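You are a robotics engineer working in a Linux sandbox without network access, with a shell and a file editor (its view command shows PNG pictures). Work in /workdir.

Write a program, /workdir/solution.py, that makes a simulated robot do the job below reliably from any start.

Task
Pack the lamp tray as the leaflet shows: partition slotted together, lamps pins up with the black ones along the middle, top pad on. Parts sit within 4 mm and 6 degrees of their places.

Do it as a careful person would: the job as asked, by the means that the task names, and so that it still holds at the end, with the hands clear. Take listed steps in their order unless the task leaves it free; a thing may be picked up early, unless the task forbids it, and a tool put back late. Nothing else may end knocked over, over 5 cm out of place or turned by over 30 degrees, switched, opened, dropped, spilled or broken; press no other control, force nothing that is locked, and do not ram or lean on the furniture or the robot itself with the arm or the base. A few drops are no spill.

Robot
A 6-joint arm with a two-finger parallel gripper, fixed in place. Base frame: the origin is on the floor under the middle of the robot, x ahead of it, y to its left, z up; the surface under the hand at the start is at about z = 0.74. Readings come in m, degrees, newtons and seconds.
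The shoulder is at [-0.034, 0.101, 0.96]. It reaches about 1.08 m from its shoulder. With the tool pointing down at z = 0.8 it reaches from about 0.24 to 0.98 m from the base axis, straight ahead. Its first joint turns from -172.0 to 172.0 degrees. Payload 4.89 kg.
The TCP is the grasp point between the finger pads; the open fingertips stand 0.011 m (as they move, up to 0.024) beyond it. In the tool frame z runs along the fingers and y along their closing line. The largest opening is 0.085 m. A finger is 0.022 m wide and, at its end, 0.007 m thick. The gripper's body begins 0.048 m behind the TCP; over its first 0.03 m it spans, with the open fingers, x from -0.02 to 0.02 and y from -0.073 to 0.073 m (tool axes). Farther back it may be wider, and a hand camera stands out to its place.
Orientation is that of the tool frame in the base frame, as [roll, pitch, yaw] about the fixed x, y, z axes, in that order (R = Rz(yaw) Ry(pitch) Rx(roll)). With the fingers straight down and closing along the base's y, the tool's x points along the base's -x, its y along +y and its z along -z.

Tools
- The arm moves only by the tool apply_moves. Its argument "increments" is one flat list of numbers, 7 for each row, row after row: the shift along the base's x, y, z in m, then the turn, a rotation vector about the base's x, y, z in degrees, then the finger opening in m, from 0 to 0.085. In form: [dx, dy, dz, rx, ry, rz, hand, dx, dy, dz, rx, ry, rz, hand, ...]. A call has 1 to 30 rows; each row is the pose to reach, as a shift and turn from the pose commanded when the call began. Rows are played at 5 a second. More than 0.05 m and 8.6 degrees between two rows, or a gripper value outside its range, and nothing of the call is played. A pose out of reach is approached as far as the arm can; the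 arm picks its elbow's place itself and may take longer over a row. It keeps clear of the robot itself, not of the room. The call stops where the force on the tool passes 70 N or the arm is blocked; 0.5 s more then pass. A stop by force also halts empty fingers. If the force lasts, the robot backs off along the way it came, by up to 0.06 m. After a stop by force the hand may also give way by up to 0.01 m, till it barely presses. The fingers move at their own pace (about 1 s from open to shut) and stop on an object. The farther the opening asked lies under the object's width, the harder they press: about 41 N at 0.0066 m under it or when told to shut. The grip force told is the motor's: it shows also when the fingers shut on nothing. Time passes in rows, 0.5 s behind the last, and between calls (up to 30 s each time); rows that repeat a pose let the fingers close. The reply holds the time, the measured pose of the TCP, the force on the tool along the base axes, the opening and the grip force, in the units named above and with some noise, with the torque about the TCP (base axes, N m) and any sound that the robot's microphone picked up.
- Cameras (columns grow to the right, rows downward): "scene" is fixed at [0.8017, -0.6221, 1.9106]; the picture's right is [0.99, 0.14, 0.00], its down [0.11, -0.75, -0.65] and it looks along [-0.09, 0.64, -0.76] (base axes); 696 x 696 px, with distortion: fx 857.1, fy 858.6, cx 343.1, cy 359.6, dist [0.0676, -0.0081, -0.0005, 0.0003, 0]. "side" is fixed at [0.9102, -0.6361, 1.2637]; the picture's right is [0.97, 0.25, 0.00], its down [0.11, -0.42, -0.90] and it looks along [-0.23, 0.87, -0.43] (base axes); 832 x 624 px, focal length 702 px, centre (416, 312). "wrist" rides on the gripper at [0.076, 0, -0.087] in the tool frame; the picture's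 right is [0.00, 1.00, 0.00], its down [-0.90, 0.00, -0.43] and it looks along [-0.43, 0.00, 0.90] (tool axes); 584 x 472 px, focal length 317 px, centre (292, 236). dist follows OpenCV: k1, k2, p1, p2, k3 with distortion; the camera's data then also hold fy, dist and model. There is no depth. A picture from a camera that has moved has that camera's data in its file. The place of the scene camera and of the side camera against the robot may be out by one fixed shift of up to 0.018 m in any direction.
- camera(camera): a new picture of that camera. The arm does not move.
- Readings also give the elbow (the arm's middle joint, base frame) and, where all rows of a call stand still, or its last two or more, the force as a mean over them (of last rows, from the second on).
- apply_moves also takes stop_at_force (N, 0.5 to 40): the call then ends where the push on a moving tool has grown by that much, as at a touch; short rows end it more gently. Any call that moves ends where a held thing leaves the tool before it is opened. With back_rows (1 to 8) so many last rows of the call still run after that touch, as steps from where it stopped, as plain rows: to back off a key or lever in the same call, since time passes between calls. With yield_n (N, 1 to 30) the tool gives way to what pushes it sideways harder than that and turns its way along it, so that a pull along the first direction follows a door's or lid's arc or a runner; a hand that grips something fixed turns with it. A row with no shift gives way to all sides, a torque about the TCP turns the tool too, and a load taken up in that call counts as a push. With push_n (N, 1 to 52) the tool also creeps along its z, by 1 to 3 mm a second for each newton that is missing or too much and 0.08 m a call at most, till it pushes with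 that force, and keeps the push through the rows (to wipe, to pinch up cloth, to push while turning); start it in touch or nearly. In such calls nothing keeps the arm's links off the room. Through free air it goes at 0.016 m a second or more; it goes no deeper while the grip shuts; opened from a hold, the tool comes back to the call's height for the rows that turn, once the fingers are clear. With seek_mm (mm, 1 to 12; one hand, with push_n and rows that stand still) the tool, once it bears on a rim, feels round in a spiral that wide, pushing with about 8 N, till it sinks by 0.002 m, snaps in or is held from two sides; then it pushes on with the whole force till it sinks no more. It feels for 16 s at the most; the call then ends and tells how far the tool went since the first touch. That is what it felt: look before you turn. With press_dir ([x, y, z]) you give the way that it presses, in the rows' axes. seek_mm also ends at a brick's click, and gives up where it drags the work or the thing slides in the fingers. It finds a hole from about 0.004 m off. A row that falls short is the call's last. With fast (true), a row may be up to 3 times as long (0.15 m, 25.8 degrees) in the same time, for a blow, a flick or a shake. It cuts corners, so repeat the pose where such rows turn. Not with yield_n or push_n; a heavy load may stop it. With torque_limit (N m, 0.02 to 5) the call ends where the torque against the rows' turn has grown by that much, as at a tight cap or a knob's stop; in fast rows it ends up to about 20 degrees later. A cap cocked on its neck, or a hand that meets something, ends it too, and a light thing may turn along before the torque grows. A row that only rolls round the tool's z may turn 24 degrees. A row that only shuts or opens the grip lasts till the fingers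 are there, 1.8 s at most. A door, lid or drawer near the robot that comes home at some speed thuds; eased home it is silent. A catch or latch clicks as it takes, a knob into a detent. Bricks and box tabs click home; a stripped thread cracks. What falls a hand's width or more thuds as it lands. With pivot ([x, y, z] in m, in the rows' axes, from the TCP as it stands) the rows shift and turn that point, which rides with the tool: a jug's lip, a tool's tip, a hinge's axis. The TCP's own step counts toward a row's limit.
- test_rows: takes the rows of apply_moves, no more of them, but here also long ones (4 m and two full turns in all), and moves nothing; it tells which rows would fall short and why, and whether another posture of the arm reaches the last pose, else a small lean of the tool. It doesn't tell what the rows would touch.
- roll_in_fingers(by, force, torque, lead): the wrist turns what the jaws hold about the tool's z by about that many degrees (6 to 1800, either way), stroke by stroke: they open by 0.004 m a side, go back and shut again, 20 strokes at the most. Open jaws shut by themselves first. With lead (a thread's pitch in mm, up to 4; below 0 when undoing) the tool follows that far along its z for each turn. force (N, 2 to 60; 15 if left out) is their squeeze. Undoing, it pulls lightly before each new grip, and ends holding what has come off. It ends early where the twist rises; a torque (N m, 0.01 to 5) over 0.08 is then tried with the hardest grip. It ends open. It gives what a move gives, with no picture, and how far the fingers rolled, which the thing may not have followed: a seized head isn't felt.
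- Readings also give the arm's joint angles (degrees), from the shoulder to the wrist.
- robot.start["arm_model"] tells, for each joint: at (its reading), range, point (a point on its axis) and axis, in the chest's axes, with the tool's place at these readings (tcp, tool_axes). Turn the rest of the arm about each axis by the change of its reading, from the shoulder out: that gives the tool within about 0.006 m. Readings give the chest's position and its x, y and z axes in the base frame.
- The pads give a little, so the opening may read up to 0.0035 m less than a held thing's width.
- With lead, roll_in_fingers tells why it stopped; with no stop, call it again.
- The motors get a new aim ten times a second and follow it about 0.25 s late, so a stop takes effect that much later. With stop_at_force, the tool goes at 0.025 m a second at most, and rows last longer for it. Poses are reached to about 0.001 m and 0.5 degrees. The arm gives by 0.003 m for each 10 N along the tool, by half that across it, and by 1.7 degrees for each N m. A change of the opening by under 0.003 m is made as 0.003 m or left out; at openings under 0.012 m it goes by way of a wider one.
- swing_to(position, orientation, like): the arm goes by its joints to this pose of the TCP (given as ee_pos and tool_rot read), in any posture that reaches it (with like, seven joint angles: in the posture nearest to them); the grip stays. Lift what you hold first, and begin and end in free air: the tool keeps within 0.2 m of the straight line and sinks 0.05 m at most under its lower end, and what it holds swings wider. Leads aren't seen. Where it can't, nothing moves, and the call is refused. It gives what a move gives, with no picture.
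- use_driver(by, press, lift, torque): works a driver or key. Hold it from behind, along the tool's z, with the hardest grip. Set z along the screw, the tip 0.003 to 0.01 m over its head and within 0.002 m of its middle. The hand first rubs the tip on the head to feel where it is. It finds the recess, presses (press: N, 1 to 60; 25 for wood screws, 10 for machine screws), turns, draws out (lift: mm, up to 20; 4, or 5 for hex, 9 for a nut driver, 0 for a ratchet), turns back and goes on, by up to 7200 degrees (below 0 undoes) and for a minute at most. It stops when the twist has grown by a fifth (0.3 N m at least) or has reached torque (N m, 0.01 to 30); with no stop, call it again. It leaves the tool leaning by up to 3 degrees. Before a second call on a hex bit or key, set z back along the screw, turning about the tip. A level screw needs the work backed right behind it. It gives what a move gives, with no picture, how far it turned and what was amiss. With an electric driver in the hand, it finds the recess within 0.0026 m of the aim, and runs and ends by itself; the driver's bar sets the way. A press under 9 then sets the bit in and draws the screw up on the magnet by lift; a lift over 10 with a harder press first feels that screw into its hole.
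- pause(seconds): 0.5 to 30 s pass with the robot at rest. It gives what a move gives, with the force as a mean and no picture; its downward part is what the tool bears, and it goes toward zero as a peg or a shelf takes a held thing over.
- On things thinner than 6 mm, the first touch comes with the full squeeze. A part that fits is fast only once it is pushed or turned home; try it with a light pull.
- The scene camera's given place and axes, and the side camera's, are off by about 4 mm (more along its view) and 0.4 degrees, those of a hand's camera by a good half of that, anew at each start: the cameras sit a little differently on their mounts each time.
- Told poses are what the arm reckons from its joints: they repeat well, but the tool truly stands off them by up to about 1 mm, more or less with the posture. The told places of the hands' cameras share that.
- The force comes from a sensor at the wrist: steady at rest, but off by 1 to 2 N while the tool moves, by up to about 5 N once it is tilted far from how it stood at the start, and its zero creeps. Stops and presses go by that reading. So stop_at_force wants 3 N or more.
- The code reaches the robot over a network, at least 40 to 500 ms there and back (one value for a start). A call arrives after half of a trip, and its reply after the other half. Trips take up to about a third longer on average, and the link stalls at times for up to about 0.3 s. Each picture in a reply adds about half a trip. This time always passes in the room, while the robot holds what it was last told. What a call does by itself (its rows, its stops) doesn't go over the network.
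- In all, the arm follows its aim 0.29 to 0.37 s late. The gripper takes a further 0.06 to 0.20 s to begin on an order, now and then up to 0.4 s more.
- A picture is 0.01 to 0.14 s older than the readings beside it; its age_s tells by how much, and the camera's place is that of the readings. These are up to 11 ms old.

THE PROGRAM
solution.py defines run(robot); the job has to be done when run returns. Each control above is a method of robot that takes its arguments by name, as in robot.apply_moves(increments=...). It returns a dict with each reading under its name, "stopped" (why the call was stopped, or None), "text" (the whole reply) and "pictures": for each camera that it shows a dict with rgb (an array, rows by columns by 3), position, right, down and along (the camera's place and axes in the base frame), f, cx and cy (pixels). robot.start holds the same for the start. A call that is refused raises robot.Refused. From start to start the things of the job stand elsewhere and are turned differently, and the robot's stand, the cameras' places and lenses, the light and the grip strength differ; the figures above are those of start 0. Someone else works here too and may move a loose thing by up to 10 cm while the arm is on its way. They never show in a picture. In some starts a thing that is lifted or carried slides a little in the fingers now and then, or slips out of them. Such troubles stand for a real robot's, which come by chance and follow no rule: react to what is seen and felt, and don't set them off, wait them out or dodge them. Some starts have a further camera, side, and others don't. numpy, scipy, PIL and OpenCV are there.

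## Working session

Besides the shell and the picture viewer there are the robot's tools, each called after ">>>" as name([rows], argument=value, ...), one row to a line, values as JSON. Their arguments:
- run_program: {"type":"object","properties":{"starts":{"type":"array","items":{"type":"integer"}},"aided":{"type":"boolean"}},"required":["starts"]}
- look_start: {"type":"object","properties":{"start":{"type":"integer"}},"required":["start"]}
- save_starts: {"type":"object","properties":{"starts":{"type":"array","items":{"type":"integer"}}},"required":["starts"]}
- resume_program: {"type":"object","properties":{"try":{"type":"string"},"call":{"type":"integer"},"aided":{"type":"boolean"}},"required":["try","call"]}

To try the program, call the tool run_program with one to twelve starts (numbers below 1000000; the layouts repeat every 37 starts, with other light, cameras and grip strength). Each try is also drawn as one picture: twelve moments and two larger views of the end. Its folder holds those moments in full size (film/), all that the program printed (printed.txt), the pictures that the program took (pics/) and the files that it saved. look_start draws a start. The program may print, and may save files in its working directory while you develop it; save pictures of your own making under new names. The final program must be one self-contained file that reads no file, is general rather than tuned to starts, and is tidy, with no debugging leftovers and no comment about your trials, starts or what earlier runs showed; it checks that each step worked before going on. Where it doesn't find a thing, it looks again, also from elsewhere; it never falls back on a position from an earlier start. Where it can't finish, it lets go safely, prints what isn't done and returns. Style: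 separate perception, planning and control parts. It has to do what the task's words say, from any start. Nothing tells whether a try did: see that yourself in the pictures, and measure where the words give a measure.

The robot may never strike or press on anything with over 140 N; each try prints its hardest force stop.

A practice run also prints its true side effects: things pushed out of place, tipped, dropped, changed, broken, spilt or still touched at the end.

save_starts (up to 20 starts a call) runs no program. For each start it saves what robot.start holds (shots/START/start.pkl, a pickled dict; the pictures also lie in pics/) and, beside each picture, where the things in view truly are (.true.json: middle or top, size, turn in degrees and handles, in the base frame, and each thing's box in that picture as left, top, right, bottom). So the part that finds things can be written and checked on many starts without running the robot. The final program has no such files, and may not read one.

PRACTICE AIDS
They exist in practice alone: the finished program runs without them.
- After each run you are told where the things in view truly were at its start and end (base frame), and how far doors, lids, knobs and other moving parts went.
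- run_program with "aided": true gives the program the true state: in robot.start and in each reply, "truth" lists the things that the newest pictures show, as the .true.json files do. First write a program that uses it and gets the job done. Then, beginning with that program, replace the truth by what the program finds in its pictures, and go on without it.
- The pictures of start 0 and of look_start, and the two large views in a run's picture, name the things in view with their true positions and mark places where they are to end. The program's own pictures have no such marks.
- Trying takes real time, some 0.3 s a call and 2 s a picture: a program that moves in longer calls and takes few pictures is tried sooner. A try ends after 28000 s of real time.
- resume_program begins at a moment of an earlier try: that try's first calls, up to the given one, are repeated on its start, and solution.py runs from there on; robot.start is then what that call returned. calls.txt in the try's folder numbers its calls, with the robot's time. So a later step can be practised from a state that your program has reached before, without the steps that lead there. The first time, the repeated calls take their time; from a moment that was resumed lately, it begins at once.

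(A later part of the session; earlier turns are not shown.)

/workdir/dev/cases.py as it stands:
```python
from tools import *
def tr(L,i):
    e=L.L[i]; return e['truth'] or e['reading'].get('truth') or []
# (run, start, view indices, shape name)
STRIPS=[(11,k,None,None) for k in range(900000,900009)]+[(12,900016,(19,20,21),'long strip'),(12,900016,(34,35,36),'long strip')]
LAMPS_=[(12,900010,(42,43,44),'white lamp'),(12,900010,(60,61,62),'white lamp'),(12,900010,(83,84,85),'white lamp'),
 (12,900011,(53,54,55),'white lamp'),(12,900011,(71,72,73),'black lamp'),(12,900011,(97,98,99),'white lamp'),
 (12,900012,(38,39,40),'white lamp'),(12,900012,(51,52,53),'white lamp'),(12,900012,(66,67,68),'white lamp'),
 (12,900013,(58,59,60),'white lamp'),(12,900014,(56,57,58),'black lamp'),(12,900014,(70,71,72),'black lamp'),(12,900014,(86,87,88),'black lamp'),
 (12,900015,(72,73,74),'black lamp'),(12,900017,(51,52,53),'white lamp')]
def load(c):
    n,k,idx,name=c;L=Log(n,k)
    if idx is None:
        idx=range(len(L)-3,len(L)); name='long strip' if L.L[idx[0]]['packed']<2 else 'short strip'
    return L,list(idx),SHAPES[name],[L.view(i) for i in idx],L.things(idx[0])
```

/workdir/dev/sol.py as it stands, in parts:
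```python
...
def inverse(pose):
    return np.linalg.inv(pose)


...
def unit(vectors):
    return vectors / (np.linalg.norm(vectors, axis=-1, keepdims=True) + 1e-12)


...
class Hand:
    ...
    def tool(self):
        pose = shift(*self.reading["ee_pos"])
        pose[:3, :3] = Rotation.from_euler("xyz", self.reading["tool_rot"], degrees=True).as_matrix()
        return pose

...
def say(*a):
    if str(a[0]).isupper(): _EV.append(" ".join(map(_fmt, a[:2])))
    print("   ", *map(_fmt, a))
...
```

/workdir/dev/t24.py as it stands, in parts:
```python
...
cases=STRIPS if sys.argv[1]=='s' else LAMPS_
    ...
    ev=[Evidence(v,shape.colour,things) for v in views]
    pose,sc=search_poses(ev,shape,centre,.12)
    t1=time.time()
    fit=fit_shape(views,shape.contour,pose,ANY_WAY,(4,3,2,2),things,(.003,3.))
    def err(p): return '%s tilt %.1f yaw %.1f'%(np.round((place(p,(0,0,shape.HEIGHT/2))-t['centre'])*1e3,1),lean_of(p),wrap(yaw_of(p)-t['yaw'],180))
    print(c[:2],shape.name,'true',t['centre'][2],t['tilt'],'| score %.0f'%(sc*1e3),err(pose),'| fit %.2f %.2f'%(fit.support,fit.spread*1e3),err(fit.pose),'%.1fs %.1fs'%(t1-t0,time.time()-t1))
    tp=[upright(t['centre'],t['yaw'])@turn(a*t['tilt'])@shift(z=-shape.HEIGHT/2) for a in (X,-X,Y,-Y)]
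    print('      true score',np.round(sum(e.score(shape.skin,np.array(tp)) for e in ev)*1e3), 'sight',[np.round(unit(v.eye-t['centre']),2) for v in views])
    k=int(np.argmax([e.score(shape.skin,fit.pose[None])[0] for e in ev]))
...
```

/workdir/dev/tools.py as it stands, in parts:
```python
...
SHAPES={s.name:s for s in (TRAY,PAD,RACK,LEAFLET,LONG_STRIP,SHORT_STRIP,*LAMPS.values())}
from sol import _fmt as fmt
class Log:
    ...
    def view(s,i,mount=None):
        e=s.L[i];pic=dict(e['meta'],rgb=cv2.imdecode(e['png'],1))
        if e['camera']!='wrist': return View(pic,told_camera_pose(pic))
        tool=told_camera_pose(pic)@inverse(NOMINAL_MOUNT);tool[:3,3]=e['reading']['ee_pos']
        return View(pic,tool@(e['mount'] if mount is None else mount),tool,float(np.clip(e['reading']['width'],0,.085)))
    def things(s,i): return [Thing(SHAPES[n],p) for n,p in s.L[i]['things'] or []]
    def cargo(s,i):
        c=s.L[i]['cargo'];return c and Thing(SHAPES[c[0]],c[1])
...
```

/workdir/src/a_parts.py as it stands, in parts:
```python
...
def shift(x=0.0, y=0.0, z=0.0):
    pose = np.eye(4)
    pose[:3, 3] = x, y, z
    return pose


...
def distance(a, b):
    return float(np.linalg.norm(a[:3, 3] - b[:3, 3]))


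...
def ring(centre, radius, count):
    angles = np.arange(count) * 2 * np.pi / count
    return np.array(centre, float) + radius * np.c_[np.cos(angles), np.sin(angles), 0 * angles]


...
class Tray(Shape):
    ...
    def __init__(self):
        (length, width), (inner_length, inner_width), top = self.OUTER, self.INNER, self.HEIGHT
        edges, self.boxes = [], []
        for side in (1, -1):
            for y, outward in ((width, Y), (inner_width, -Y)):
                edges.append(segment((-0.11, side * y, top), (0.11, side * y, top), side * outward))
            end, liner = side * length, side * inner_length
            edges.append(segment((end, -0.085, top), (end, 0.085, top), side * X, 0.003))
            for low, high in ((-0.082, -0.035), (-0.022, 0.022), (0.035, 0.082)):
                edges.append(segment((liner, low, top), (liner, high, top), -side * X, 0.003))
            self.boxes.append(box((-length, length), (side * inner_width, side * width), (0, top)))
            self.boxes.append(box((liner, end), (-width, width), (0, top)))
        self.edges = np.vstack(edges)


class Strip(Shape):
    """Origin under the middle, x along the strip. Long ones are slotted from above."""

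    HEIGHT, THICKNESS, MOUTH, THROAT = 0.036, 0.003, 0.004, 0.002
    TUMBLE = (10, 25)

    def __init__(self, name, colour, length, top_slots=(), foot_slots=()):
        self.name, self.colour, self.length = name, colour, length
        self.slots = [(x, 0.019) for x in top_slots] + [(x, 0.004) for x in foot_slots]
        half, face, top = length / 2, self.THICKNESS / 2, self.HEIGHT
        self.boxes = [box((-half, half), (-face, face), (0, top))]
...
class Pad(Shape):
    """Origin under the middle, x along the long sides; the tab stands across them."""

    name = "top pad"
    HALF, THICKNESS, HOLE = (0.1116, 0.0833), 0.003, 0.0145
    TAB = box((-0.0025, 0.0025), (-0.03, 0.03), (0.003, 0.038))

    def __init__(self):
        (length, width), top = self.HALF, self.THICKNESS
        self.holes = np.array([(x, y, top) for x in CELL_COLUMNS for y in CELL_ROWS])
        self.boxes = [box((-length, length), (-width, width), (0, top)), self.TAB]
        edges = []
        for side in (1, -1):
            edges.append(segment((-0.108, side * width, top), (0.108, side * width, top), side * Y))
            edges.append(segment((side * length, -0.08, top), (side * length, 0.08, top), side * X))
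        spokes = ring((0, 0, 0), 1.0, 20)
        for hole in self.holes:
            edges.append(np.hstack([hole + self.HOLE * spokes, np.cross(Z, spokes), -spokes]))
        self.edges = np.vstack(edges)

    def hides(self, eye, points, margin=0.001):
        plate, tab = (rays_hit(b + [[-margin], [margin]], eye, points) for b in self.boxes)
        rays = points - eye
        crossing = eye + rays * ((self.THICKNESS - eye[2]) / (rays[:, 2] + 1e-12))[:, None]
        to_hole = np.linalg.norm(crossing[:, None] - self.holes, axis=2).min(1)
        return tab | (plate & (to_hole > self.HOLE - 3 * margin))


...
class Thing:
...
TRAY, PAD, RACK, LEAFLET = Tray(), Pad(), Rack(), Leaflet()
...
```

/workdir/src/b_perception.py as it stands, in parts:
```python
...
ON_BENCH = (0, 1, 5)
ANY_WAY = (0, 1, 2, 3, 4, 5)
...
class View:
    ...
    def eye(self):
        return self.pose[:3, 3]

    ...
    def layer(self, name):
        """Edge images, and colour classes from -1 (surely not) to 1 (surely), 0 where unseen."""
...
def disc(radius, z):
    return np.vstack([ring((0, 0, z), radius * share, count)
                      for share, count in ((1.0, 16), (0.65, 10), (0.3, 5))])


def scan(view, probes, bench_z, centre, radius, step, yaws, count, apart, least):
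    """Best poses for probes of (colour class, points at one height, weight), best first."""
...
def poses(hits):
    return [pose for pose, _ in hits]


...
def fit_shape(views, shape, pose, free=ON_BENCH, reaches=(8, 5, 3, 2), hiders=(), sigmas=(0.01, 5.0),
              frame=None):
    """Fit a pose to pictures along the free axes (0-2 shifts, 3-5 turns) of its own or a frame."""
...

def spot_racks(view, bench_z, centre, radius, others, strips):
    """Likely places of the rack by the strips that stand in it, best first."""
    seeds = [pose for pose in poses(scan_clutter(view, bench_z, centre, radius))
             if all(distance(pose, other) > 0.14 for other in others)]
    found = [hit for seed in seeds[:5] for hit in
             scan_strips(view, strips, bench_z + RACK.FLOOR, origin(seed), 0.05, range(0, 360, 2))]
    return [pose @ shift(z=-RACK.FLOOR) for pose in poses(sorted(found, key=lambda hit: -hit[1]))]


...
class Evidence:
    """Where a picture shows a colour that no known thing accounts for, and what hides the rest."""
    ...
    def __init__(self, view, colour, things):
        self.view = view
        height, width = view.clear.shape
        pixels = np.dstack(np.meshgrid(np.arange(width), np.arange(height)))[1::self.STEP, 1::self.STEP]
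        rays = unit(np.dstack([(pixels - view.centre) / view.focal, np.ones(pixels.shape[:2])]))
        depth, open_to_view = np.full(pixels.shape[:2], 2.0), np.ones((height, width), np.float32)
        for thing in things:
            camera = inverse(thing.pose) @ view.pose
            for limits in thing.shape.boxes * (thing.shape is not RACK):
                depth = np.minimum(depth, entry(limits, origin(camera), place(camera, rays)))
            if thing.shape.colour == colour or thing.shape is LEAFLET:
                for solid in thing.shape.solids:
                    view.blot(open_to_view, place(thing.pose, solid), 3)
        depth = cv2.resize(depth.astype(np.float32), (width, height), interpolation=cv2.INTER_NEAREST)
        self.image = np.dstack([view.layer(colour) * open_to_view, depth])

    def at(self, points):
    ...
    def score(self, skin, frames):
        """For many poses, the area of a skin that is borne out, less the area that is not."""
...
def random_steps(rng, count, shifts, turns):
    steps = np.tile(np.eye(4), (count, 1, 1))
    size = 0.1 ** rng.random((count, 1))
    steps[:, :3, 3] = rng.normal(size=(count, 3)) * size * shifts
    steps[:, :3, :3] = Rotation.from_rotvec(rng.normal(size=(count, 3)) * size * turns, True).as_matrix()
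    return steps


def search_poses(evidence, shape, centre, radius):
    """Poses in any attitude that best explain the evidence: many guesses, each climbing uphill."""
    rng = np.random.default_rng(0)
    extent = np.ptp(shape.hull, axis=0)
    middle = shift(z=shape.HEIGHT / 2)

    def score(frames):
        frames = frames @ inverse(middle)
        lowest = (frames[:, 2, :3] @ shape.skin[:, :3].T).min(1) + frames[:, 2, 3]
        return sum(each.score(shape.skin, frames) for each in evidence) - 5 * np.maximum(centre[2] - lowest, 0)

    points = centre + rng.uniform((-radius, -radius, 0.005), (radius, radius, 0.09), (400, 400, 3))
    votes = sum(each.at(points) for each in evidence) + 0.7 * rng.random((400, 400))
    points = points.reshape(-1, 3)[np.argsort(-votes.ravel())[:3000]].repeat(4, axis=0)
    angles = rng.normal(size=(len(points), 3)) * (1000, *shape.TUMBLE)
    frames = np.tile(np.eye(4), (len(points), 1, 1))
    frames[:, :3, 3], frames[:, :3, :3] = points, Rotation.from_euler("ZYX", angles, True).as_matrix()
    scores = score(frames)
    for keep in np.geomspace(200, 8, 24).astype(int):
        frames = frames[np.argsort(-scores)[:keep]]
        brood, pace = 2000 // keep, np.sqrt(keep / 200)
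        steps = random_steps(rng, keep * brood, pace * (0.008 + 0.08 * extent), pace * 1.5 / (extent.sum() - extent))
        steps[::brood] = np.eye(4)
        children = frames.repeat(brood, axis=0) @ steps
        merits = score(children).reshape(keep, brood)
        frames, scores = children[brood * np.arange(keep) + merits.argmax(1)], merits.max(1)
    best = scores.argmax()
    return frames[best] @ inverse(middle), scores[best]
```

```bash
cd /workdir && python3 - <<'E'
p='src/b_perception.py';s=open(p).read()
old=s[s.index('    for keep in np.geomspace'):]
new='''    for keep in np.geomspace(200, 12, 24).astype(int):
        frames = frames[np.argsort(-scores)]
        firsts = np.unique(np.round(frames[:, :3, 3] / 0.015), axis=0, return_index=True)[1]
        frames = frames[np.sort(firsts)[:keep]]
        brood, pace = 2000 // len(frames), np.sqrt(keep / 200)
        steps = random_steps(rng, len(frames) * brood, pace * (0.008 + 0.08 * extent),
                             pace * 1.5 / (extent.sum() - extent))
        steps[::brood] = np.eye(4)
        children = frames.repeat(brood, axis=0) @ steps
        merits = score(children).reshape(-1, brood)
        frames, scores = children[brood * np.arange(len(frames)) + merits.argmax(1)], merits.max(1)
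    return [(frames[k] @ inverse(middle), scores[k]) for k in np.argsort(-scores)]
'''
s=s.replace(old,new)
s=s.replace('''        depth, open_to_view = np.full(pixels.shape[:2], 2.0), np.ones((height, width), np.float32)
''','''        depth = np.full(pixels.shape[:2], 2.0)
        coloured = np.uint8(cv2.blur(view.layer(colour), (7, 7)) > -0.1)
        open_to_view = 1.0 - np.float32(cv2.morphologyEx(coloured, cv2.MORPH_OPEN, np.ones((91, 91))))
''')
open(p,'w').write(s)
p='dev/t24.py';s=open(p).read()
s=s.replace("""    pose,sc=search_poses(ev,shape,centre,.12)
    t1=time.time()
    fit=fit_shape(views,shape.contour,pose,ANY_WAY,(4,3,2,2),things,(.003,3.))
""","""    H=search_poses(ev,shape,centre,.12)
    t1=time.time()
    F=[fit_shape(views,shape.contour,pose,ANY_WAY,(6,4,3,2,2),things,(.003,3.)) for pose,sc in H]
    S=sum(e.score(shape.skin,np.array([f.pose for f in F])) for e in ev)
    j=int(np.argmax([f.support**2*s for f,s in zip(F,S)]));pose,sc=H[j];fit=F[j]
    print('      ',j,' '.join('%.0f/%.2f'%(s*1e3,f.support) for f,s in zip(F,S)))
""").replace(", 'sight',[np.round(unit(v.eye-t['centre']),2) for v in views]","").replace("    print('      true score'","    0 and print('      true score'")
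open(p,'w').write(s)
E
python3 dev/t24.py s; python3 dev/t24.py l
```

```text
       0 41/0.95 36/0.42 30/0.39 26/0.48 29/0.40 27/0.31 6/0.09 6/0.47 22/0.34 22/0.35 22/0.34 7/0.32
(11, 900000) long strip true 0.766 0 | score 45 [ 1.5 -2.1 -0.2] tilt 0.8 yaw -0.5 | fit 0.95 0.07 [-0.1 -0.5 -0.6] tilt 0.0 yaw -0.4 3.3s 1.4s
       6 271/0.94 235/0.60 234/0.55 204/0.57 202/0.54 181/0.65 271/0.94 167/0.59 157/0.55 117/0.22 134/0.50 93/0.40
(11, 900001) long strip true 0.782 89 | score 171 [-2.7 -3.5  7.9] tilt 39.2 yaw 1.8 | fit 0.94 0.07 [0.2 0.6 0.6] tilt 88.3 yaw -0.1 3.2s 1.0s
       1 7/0.56 16/0.56 4/0.54 13/0.26 -18/0.39 -7/0.29 2/0.28 1/0.57 -1/0.28 2/0.47 -7/0.40 2/0.40
(11, 900002) short strip true 0.766 0 | score 22 [-9.2  4.1  7.8] tilt 7.2 yaw -2.8 | fit 0.56 0.12 [-2.7  1.2  1.7] tilt 2.1 yaw -1.0 3.3s 1.4s
       0 50/0.93 30/0.73 14/0.57 10/0.55 -1/0.66 1/0.40 -1/0.42 -0/0.10 -2/0.69 -0/0.33 -0/0.23 -2/0.16
(11, 900003) short strip true 0.779 0 | score 57 [ 0.2  1.4 -1.7] tilt 1.6 yaw 0.6 | fit 0.93 0.06 [ 0.3 -0.1  0.4] tilt 0.1 yaw -0.4 2.9s 1.1s
       0 24/0.79 1/0.45 4/0.65 1/0.59 -12/0.50 -7/0.43 -2/0.27 -14/0.34 -1/0.31 -19/0.37 -12/0.30 -24/0.22
(11, 900004) short strip true 0.766 0 | score 35 [-4.5 -3.5  7.1] tilt 4.4 yaw -2.3 | fit 0.79 0.10 [-2.1 -1.3  3.2] tilt 4.7 yaw -0.5 3.3s 1.3s
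       0 101/0.96 67/0.60 29/0.24 45/0.28 31/0.25 30/0.23 40/0.22 50/0.29 39/0.26 36/0.28 36/0.24 32/0.24
(11, 900005) long strip true 0.802 21 | score 105 [ 1.6 -0.1 -0.9] tilt 19.6 yaw 1.1 | fit 0.96 0.04 [ 0.6 -0.2 -0.7] tilt 20.8 yaw 0.1 2.7s 1.5s
       0 118/0.65 76/0.38 92/0.35 80/0.39 81/0.37 80/0.35 77/0.40 75/0.35 86/0.41 72/0.34 51/0.31 55/0.32
(11, 900006) long strip true 0.804 13 | score 115 [ 1.4  4.5 -6.4] tilt 9.8 yaw -2.4 | fit 0.65 0.11 [ 0.3  1.6 -2. ] tilt 11.9 yaw -0.5 2.4s 1.5s
       0 67/0.98 60/0.60 65/0.63 30/0.27 37/0.37 13/0.31 29/0.23 12/0.37 11/0.27 2/0.15 7/0.25 10/0.18
(11, 900007) long strip true 0.8 20 | score 73 [ 2.8  0.1 -2.5] tilt 18.3 yaw 0.8 | fit 0.98 0.05 [-0.5 -0.2  1.2] tilt 20.2 yaw -0.5 2.6s 1.2s
       1 187/0.76 187/0.86 144/0.59 82/0.52 56/0.38 57/0.45 -11/0.38 -7/0.30 -16/0.38 -13/0.33 -18/0.31 -23/0.30
(11, 900008) short strip true 0.753 97 | score 181 [ 0.4 -1.1  3.1] tilt 89.2 yaw -0.4 | fit 0.86 0.10 [-0.7  0.1  0.7] tilt 95.6 yaw -0.1 2.7s 1.0s
       3 40/0.47 35/0.37 32/0.35 56/0.97 35/0.36 26/0.51 36/0.35 33/0.40 19/0.38 8/0.41 -40/0.09 10/0.26
(12, 900016) long strip true 0.774 7 | score 49 [ 3.2 -5.9  4.1] tilt 5.8 yaw -4.0 | fit 0.97 0.05 [0.5 0.3 0.2] tilt 7.2 yaw -0.3 2.9s 1.5s
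       1 176/0.64 190/0.94 137/0.63 154/0.60 172/0.79 180/0.79 142/0.64 132/0.59 126/0.63 82/0.33 119/0.36 117/0.62
(12, 900016) long strip true 0.784 11 | score 172 [  4.8  11.3 -16.1] tilt 4.0 yaw -4.8 | fit 0.94 0.08 [1.1 0.3 0.1] tilt 11.0 yaw 0.4 3.1s 1.1s
       2 -4/0.35 9/0.34 7/0.94 -3/0.17 -5/0.21 1/0.18 -1/0.16 0/0.29 1/0.33 1/0.25 1/0.56 -0/0.44
(12, 900010) white lamp true 0.773 0 | score 15 [-1.5 -0.1  4.4] tilt 6.9 yaw 7.4 | fit 0.94 0.10 [ 0.5 -0.6  2.3] tilt 0.3 yaw 6.8 2.6s 1.3s
       2 11/0.30 6/0.21 17/0.60 9/0.19 13/0.28 7/0.19 -1/0.32 -3/0.31 0/0.32 -1/0.47 -1/0.34 -0/0.29
(12, 900010) white lamp true 0.773 0 | score 19 [-3.5  1.   2.3] tilt 19.3 yaw 19.3 | fit 0.60 0.36 [-3.3  0.5  2.7] tilt 14.0 yaw 19.6 2.6s 1.7s
       0 126/0.83 122/0.66 126/0.67 103/0.47 100/0.38 83/0.27 92/0.28 89/0.29
(12, 900010) white lamp true 0.773 0 | score 134 [-15.7  32.8  50.2] tilt 2.4 yaw 42.2 | fit 0.83 0.07 [-15.4  33.6  46. ] tilt 0.1 yaw 42.3 2.5s 1.2s
       1 -2/0.21 1/0.29 0/0.24 0/0.28 0/0.17 0/0.27 0/0.00 0/0.00 0/0.44 0/0.39 0/0.25 0/0.18
(12, 900011) white lamp true 0.769 0 | score 3 [-84.4  79.3  74.2] tilt 111.4 yaw 1.3 | fit 0.29 2.78 [-90.7  77.7  73.4] tilt 112.5 yaw 1.0 2.8s 1.2s
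       0 42/0.76 41/0.74 30/0.21 26/0.23 26/0.25 37/0.48 33/0.21 4/0.21 -7/0.23 -9/0.36 -4/0.25 -1/0.28
(12, 900011) black lamp true 0.769 0 | score 49 [-0.6 -3.2  2. ] tilt 4.5 yaw 50.7 | fit 0.76 0.19 [-0.6  0.3  1.3] tilt 1.0 yaw 58.8 2.9s 1.8s
       0 0/0.39 0/0.22 0/0.17 0/0.25 0/0.20 0/0.30 0/0.24 0/0.38 0/0.22 0/0.32 0/0.50 0/0.48
(12, 900011) white lamp true 0.769 0 | score 0 [80.3 27.5 15.4] tilt 51.4 yaw -8.9 | fit 0.39 1.28 [82.3 32.9 11.8] tilt 56.1 yaw -10.2 3.0s 1.4s
       1 10/0.23 11/0.32 16/0.21 11/0.23 8/0.19 5/0.00 3/0.00 3/0.00 2/0.00 2/0.00 1/0.00 1/0.00
(12, 900012) white lamp true 0.773 0 | score 19 [-4.7 -8.9 10.8] tilt 131.1 yaw 78.8 | fit 0.32 0.19 [-0.2 -9.   9.4] tilt 130.9 yaw 76.8 2.6s 0.8s
       1 7/0.30 9/0.67 7/0.30 6/0.27 6/0.29 8/0.27 6/0.26 5/0.18 3/0.13 -4/0.15 1/0.10 -7/0.18
(12, 900012) white lamp true 0.757 109 | score 12 [-0.2 -2.7  5.5] tilt 112.7 yaw -85.7 | fit 0.67 0.22 [-0.1 -1.1  2.9] tilt 112.3 yaw 71.0 2.7s 1.7s
       1 82/0.97 83/0.97 48/0.21 10/0.72 9/0.23 6/0.41 7/0.22 0/0.12 4/0.24 -0/0.10 -2/0.31 -0/0.07
(12, 900012) white lamp true 0.769 0 | score 73 [ -1.3 -11.2   4.4] tilt 26.8 yaw 22.6 | fit 0.97 0.10 [-0.2 -0.2  2.8] tilt 0.9 yaw 25.3 2.7s 1.6s
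       0 82/0.76 65/0.44 67/0.49 60/0.36 56/0.34 57/0.31 52/0.39 54/0.30 58/0.36 7/0.26 23/0.27
(12, 900013) white lamp true 0.785 54 | score 89 [-0.5 -0.1  2.8] tilt 51.7 yaw -71.1 | fit 0.76 0.11 [ 0.9 -0.5  0.6] tilt 51.5 yaw -72.0 2.7s 1.5s
       0 16/0.78 -1/0.21 7/0.11 8/0.49 8/0.38 0/0.20 8/0.38 7/0.12 3/0.25 4/0.22 -6/0.33 1/0.28
(12, 900014) black lamp true 0.769 0 | score 20 [-1.1 -3.7  0.4] tilt 4.8 yaw 58.6 | fit 0.78 0.39 [-1.5 -3.6 -2.6] tilt 1.0 yaw 60.7 2.9s 1.3s
       1 92/0.84 98/0.83 85/0.35 82/0.39 76/0.25 83/0.24 74/0.29 70/0.20 58/0.17 28/0.21 20/0.16 16/0.00
(12, 900014) black lamp true 0.817 0 | score 103 [-2.5 -3.1 -2.6] tilt 8.5 yaw 61.1 | fit 0.83 0.08 [-0.3 -0.3  1.4] tilt 0.3 yaw 67.9 2.8s 1.5s
       8 64/0.29 61/0.27 56/0.28 44/0.31 69/0.32 54/0.28 53/0.51 65/0.25 58/0.53 39/0.22 49/0.20 43/0.25
(12, 900014) black lamp true 0.773 0 | score 67 [ 6.5  1.3 -2. ] tilt 17.6 yaw 71.0 | fit 0.53 0.21 [ 7.2 -0.8 -1.4] tilt 17.8 yaw 76.6 2.6s 2.1s
       1 75/0.33 75/0.38 75/0.30 63/0.28 50/0.27 52/0.23 55/0.21 65/0.32 60/0.35 52/0.25 46/0.21 61/0.24
(12, 900015) black lamp true 0.798 91 | score 88 [-13.7 -10.7  11.5] tilt 54.0 yaw -44.6 | fit 0.38 0.16 [-12.9  -9.8  11.9] tilt 51.6 yaw -38.2 2.9s 1.9s
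       0 1/0.56 -1/0.47 -0/0.89 1/0.55 -0/0.95 1/0.00 1/0.00 1/0.00 0/0.00 0/0.00 0/0.00 0/0.00
(12, 900017) white lamp true 0.769 0 | score 2 [19.7 36.6 47.1] tilt 21.1 yaw 0.7 | fit 0.56 1.22 [18.8 39.8 46.5] tilt 16.8 yaw 1.1 2.6s 0.5s
```

View /workdir/v/a.png

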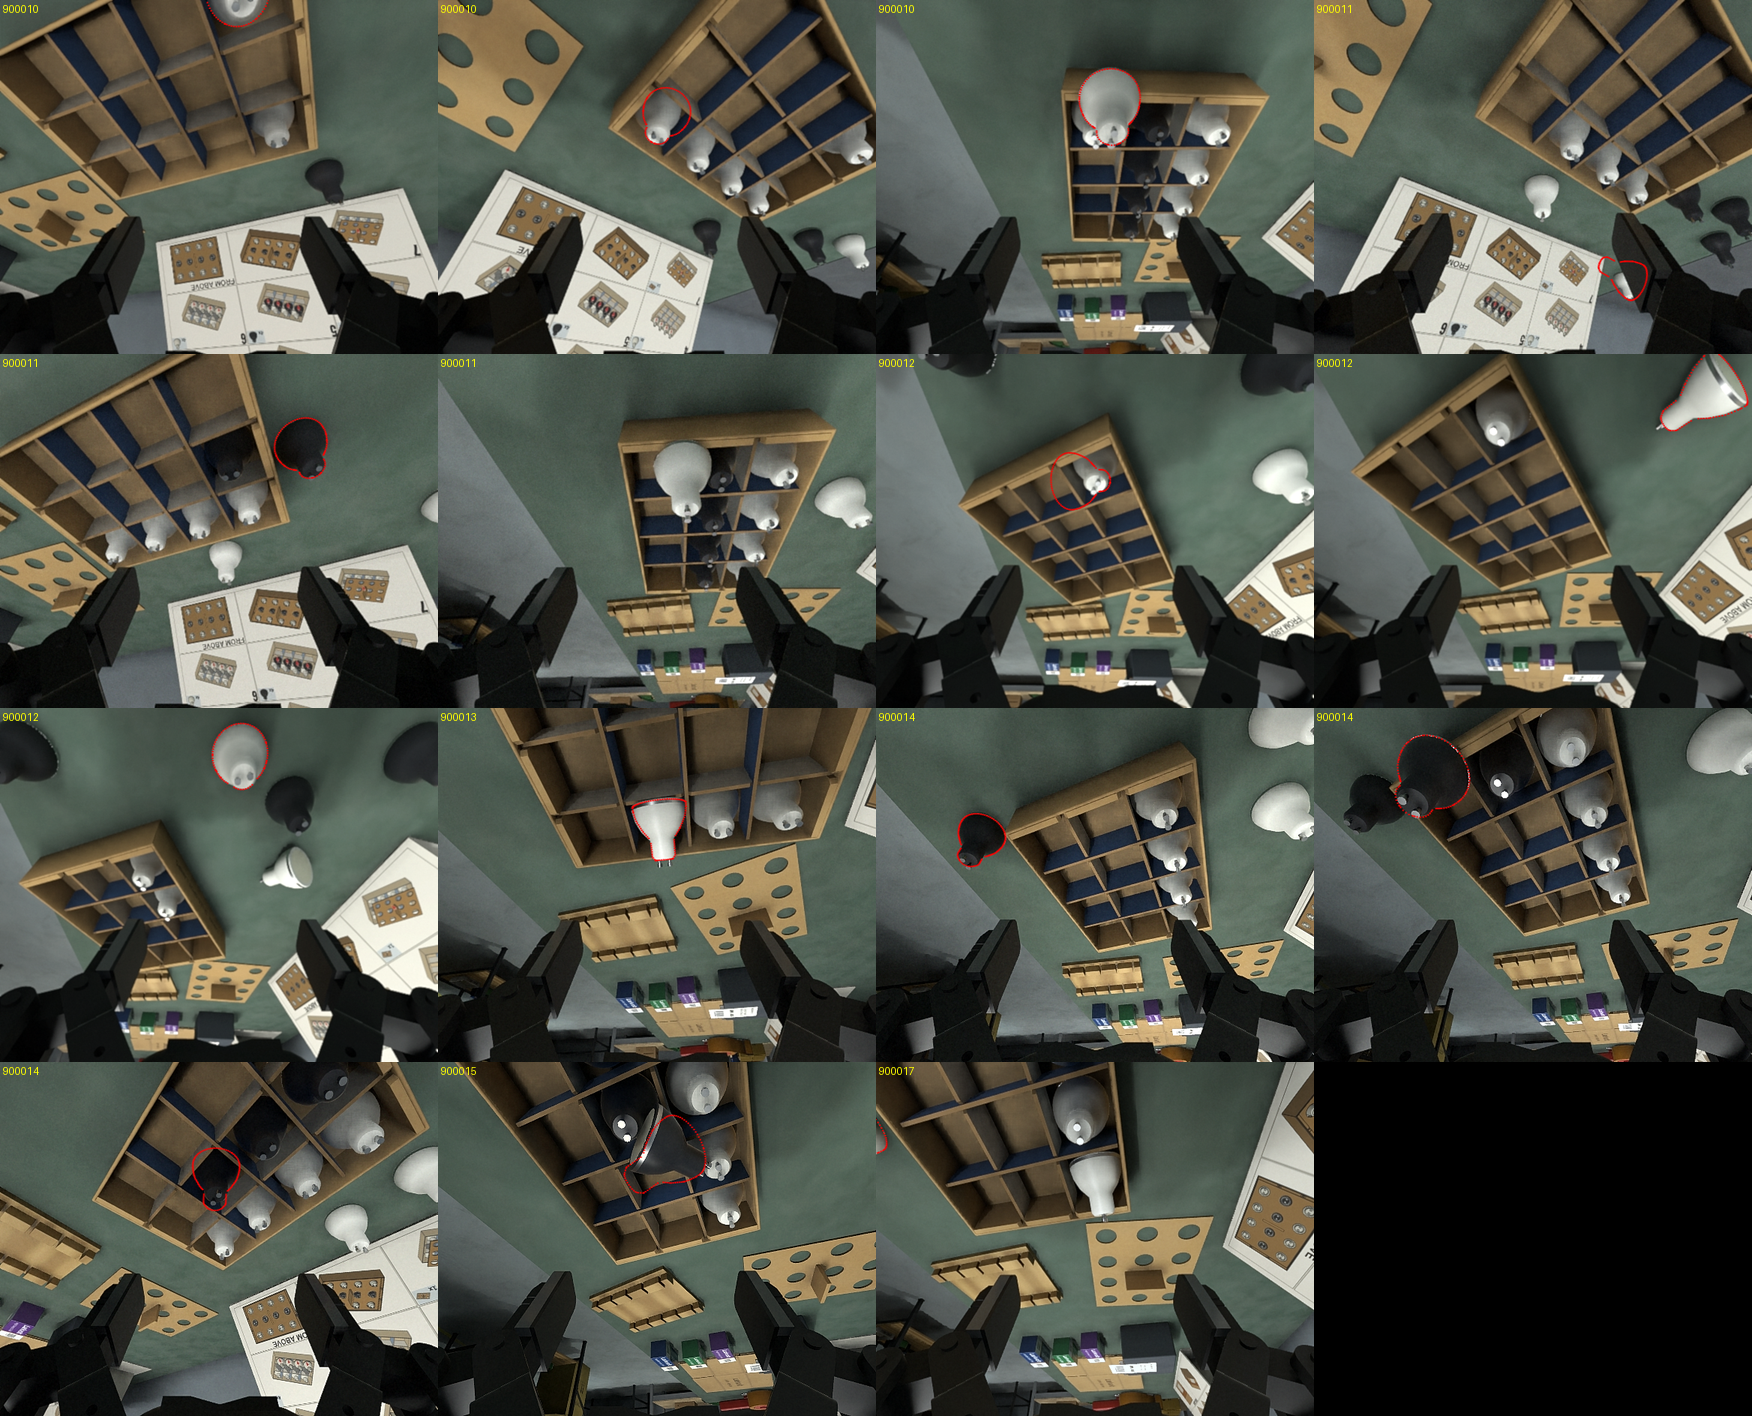

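```bash
cd /workdir
grep -v "^ *$" runs/012_start900013/printed.txt | cut -c1-110 | grep -v STOP | sed -n 30,62p; grep -h "    tray \[" runs/010_*/printed.txt | awk '{print $(NF-1)}' | sort -n | awk '{a[NR]=$1} END{print NR,a[1],a[int(NR*.02)],a[int(NR*.1)],a[int(NR*.5)]}'; grep -h "SLIPPED.*\[" runs/00[6-9]*/printed.txt runs/010*/printed.txt | grep -v SUMMARY| cut -c1-60
```

```text
    rack [837.6 -91.1 739.6 | 0.0 0.0 -43.0] (1.0000 0.9216 0.8491 0.8654)
    strip Fit([862.1 -66.4 747.6 | 0.0 0.0 -42.7] 0.87 0.30mm)
PIC 17 call 47 wrist t 94.8
    above [-0.5 -0.1 0.0 | 0.0 0.0 0.0] 0.8723 0.0002
    gripped 0.0029
PIC 18 call 54 wrist t 110.5
    tray [-0.3 0.1 0.0 | 0.0 0.0 -0.0] 0.9508 0.0000
    lowered 0.0379 (-0.6000 0.2000 0.4000) (-0.0500 -0.0500 0.0000)
    SHORT 38
PIC 19 call 62 wrist t 126.3
    tray [0.1 -0.0 0.0 | 0.0 0.0 0.4] 0.7695 0.0000
    lowered 0.0338 (-0.4000 0.3000 0.4000) (-0.0300 -0.0600 0.0100)
    SHORT 34
PIC 20 call 72 wrist t 147.3
    tray [0.0 -0.1 0.0 | 0.0 0.0 0.1] 0.7695 0.0000
    lowered 0.0334 (-0.1000 0.0000 1.0000) (0.0100 -0.0600 0.0000)
    SHORT 33
PIC 21 call 79 wrist t 160.7
    tray [-0.5 -0.3 0.0 | 0.0 0.0 0.0] 0.7828 0.0000
    lowered 0.0340 (-0.2000 -0.1000 0.9000) (0.0300 -0.0800 0.0100)
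    SHORT 34
PIC 22 call 89 wrist t 182.0
    tray [0.3 0.3 0.0 | 0.0 0.0 0.0] 0.7336 0.0000
    lowered 0.0347 (0.1000 0.5000 1.4000) (-0.1000 0.0500 0.0100)
    SHORT 35
PIC 23 call 99 wrist t 203.2
    tray [0.8 -1.2 0.0 | 0.0 0.0 0.0] 0.9753 0.0000
    lowered 0.0347 (-0.2000 1.0000 1.2000) (-0.1500 -0.0300 0.0200)
    SHORT 35
    PUTBACK long strip
PIC 24 call 115 wrist t 240.2
    tray [-0.7 0.3 0.0 | 0.0 0.0 -0.1] 0.8916 0.0000
    packed long strip [-0.0 -0.0 -2.0 | -0.0 -1.7 -0.0] 0.0100
492 0.0000 0.7105 0.8784 0.9831
    SLIPPED black lamp [734.8 542.4 877.5 | 64.2 168.1 0.4]
    SLIPPED black lamp [453.7 246.4 827.9 | 52.5 -172.1 -0.3
    SLIPPED long strip [964.8 -62.5 866.0 | -78.3 -162.1 0.0
    SLIPPED short strip [883.7 -125.2 865.9 | -78.7 -161.8 -
    SLIPPED white lamp [706.0 166.0 883.6 | 5.8 -179.9 -0.2]
    SLIPPED long strip [935.7 -127.4 866.7 | 74.4 163.7 0.0]
    SLIPPED white lamp [783.0 150.5 885.1 | -7.8 179.5 0.3]
    SLIPPED long strip 30 345 [962.3 -105.0 817.5 | 74.0 164
    SLIPPED short strip 30 360 [792.6 -33.4 816.8 | -77.4 -1
    SLIPPED short strip 29 360 [793.4 -33.7 815.8 | -77.9 -1
    SLIPPED white lamp 76 230 [559.4 179.2 876.2 | 10.5 -179
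    SLIPPED white lamp 25 344 [405.1 262.7 824.9 | 74.7 -163
```

```bash
cd /workdir && python3 - <<'E'
p='src/a_parts.py';s=open(p).read()
s=s.replace('''    name = "top pad"
    HALF, THICKNESS, HOLE = (0.1116, 0.0833), 0.003, 0.0145
''','''    name, colour = "top pad", "card"
    HALF, THICKNESS, HOLE = (0.1116, 0.0833), 0.003, 0.0145
    HEIGHT, TUMBLE = 0.003, (10, 10)
''')
s=s.replace('''        self.edges = np.vstack(edges)

    def hides(self, eye, points, margin=0.001):
        plate''','''        self.edges = np.vstack(edges)

    @functools.cached_property
    def skin(self):
        """The webs of the upper face; the holes and a margin count against its colour."""
        length, width = self.HALF
        webs = np.vstack([ring(hole, 0.023, 6) for hole in self.holes])
        margin = (1.1 * length, 1.12 * width, 1) * np.clip(ring((0, 0, self.THICKNESS), 1.42, 20), -1, 1)
        return np.array([(*point, *Z, area) for points, area in
                         ((webs, 0.0004), (self.holes, -0.0016), (margin, -0.0004)) for point in points])

    def hides(self, eye, points, margin=0.001):
        plate''')
open(p,'w').write(s)

p='src/b_perception.py';s=open(p).read()
s=s.replace('''        self.image = np.dstack([view.layer(colour) * open_to_view, depth])
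''','''        self.image = np.dstack([cv2.GaussianBlur(view.layer(colour) * open_to_view, (0, 0), 1.5), depth])
''')
s=s.replace('''        firsts = np.unique(np.round(frames[:, :3, 3] / 0.015), axis=0, return_index=True)[1]
''','''        kinds = np.round(np.c_[frames[:, :3, 3] / 0.02, 1.2 * frames[:, :3, 2]])
        firsts = np.unique(kinds, axis=0, return_index=True)[1]
''')
s=s.replace("np.geomspace(200, 12, 24)","np.geomspace(200, 12, 30)")
s=s.replace('''    return [(frames[k] @ inverse(middle), scores[k]) for k in np.argsort(-scores)]
''','''    return list(frames @ inverse(middle))


def locate_stray(views, shape, things, centre, radius, seeds=()):
    """The fit of a part in any attitude near a place on the bench, or None if nothing shows there."""
    evidence = [Evidence(view, shape.colour, things) for view in views]
    fits = [fit_shape(views, shape.contour, pose, ANY_WAY, (6, 4, 3, 2, 2), things, (0.003, 3.0))
            for pose in [*search_poses(evidence, shape, centre, radius), *seeds]]
    scores = np.mean([each.score(shape.skin, np.array([fit.pose for fit in fits])) for each in evidence], axis=0)
    best = int(np.argmax(scores * [fit.support ** 2 for fit in fits]))
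    say("stray", shape.name, len(views), best, fits[best], scores[best] * 1000)
    return fits[best] if scores[best] > 0.002 else None
''')
s=s.replace('''def spot_racks(''','''def refit_tray(view, pose, hiders):
    """The tray near a pose; its walls show several parallel edges, so several starts are tried."""
    def attempt(x, y, reaches=(4, 3, 2)):
        return fit_shape([view], TRAY, pose @ shift(x, y), ON_BENCH, reaches, hiders, (0.003, 2.0))

    near = attempt(0, 0)
    if near.support > 0.93:
        return near
    others = [attempt(x, y) for x, y in ((0.0035, 0), (-0.0035, 0), (0, 0.003), (0, -0.003))]
    best = max([*others, attempt(0, 0, (12, 8, 5, 3, 2))], key=lambda fit: fit.support)
    return best if best.support > near.support + 0.04 else near


def spot_free_places(view, bench_z, centre, radius):
    """Places with nothing but bare bench around them."""
    probes = [("bench", np.vstack([disc(0.03, 0), disc(0.06, 0)]), 1.0)]
    return poses(scan(view, probes, bench_z, centre, radius, 0.006, [0], 30, 0.04, 0.93))


def spot_racks(''')
open(p,'w').write(s)
E
cat > dev/t25.py <<'E'
from cases import *
import sys
# regression of refit_tray against the logged single-start result
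n=0
for d in sorted(glob.glob('/workdir/runs/010_*'))[:8]+['/workdir/runs/012_start900013']:
    L=Log(int(d.split('/')[-1][:3]),d.split('start')[-1])
    lines=open(d+'/printed.txt').read().split('\n')
    for a,b in zip(lines,lines[1:]):
        if a.startswith('PIC') and b.startswith('    tray [') and float(b.split()[-2])<.93:
            i=int(a.split()[1]);v=L.view(i);th=L.things(i);c=L.cargo(i)
            hid=[t for t in th if t.shape not in (TRAY,RACK,LEAFLET) and distance(t.pose,th[0].pose)<.11]+([Thing(c.shape,v.tool@c.pose)] if c else [])
            f0=fit_shape([v],TRAY,th[0].pose,ON_BENCH,(4,3,2),hid,(.003,2.));f=refit_tray(v,th[0].pose,hid);n+=1
            if distance(f0.pose,f.pose)>.0004: print(d[-10:],i,c and c.shape.name,'%.2f->%.2f'%(f0.support,f.support),fmt(inverse(th[0].pose)@f0.pose),fmt(inverse(th[0].pose)@f.pose))
            if i>40 and '900013' in d: break
print(n)
E
sed -i 's/^from sol import _fmt as fmt/from sol import _fmt as fmt/' dev/tools.py; python3 dev/t25.py
```

```text
tart900013 19 long strip 0.77->0.96 [0.1 -0.0 0.0 | 0.0 0.0 0.4] [3.1 -0.0 0.0 | 0.0 0.0 0.4]
tart900013 20 long strip 0.77->0.97 [0.0 -0.1 0.0 | 0.0 0.0 0.1] [3.2 -0.1 0.0 | 0.0 0.0 0.1]
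tart900013 21 long strip 0.78->0.99 [-0.5 -0.3 0.0 | 0.0 0.0 0.0] [2.5 -0.3 0.0 | 0.0 0.0 0.0]
tart900013 22 long strip 0.73->0.94 [0.3 0.3 0.0 | 0.0 0.0 0.0] [3.4 0.3 0.0 | 0.0 0.0 0.0]
62
```

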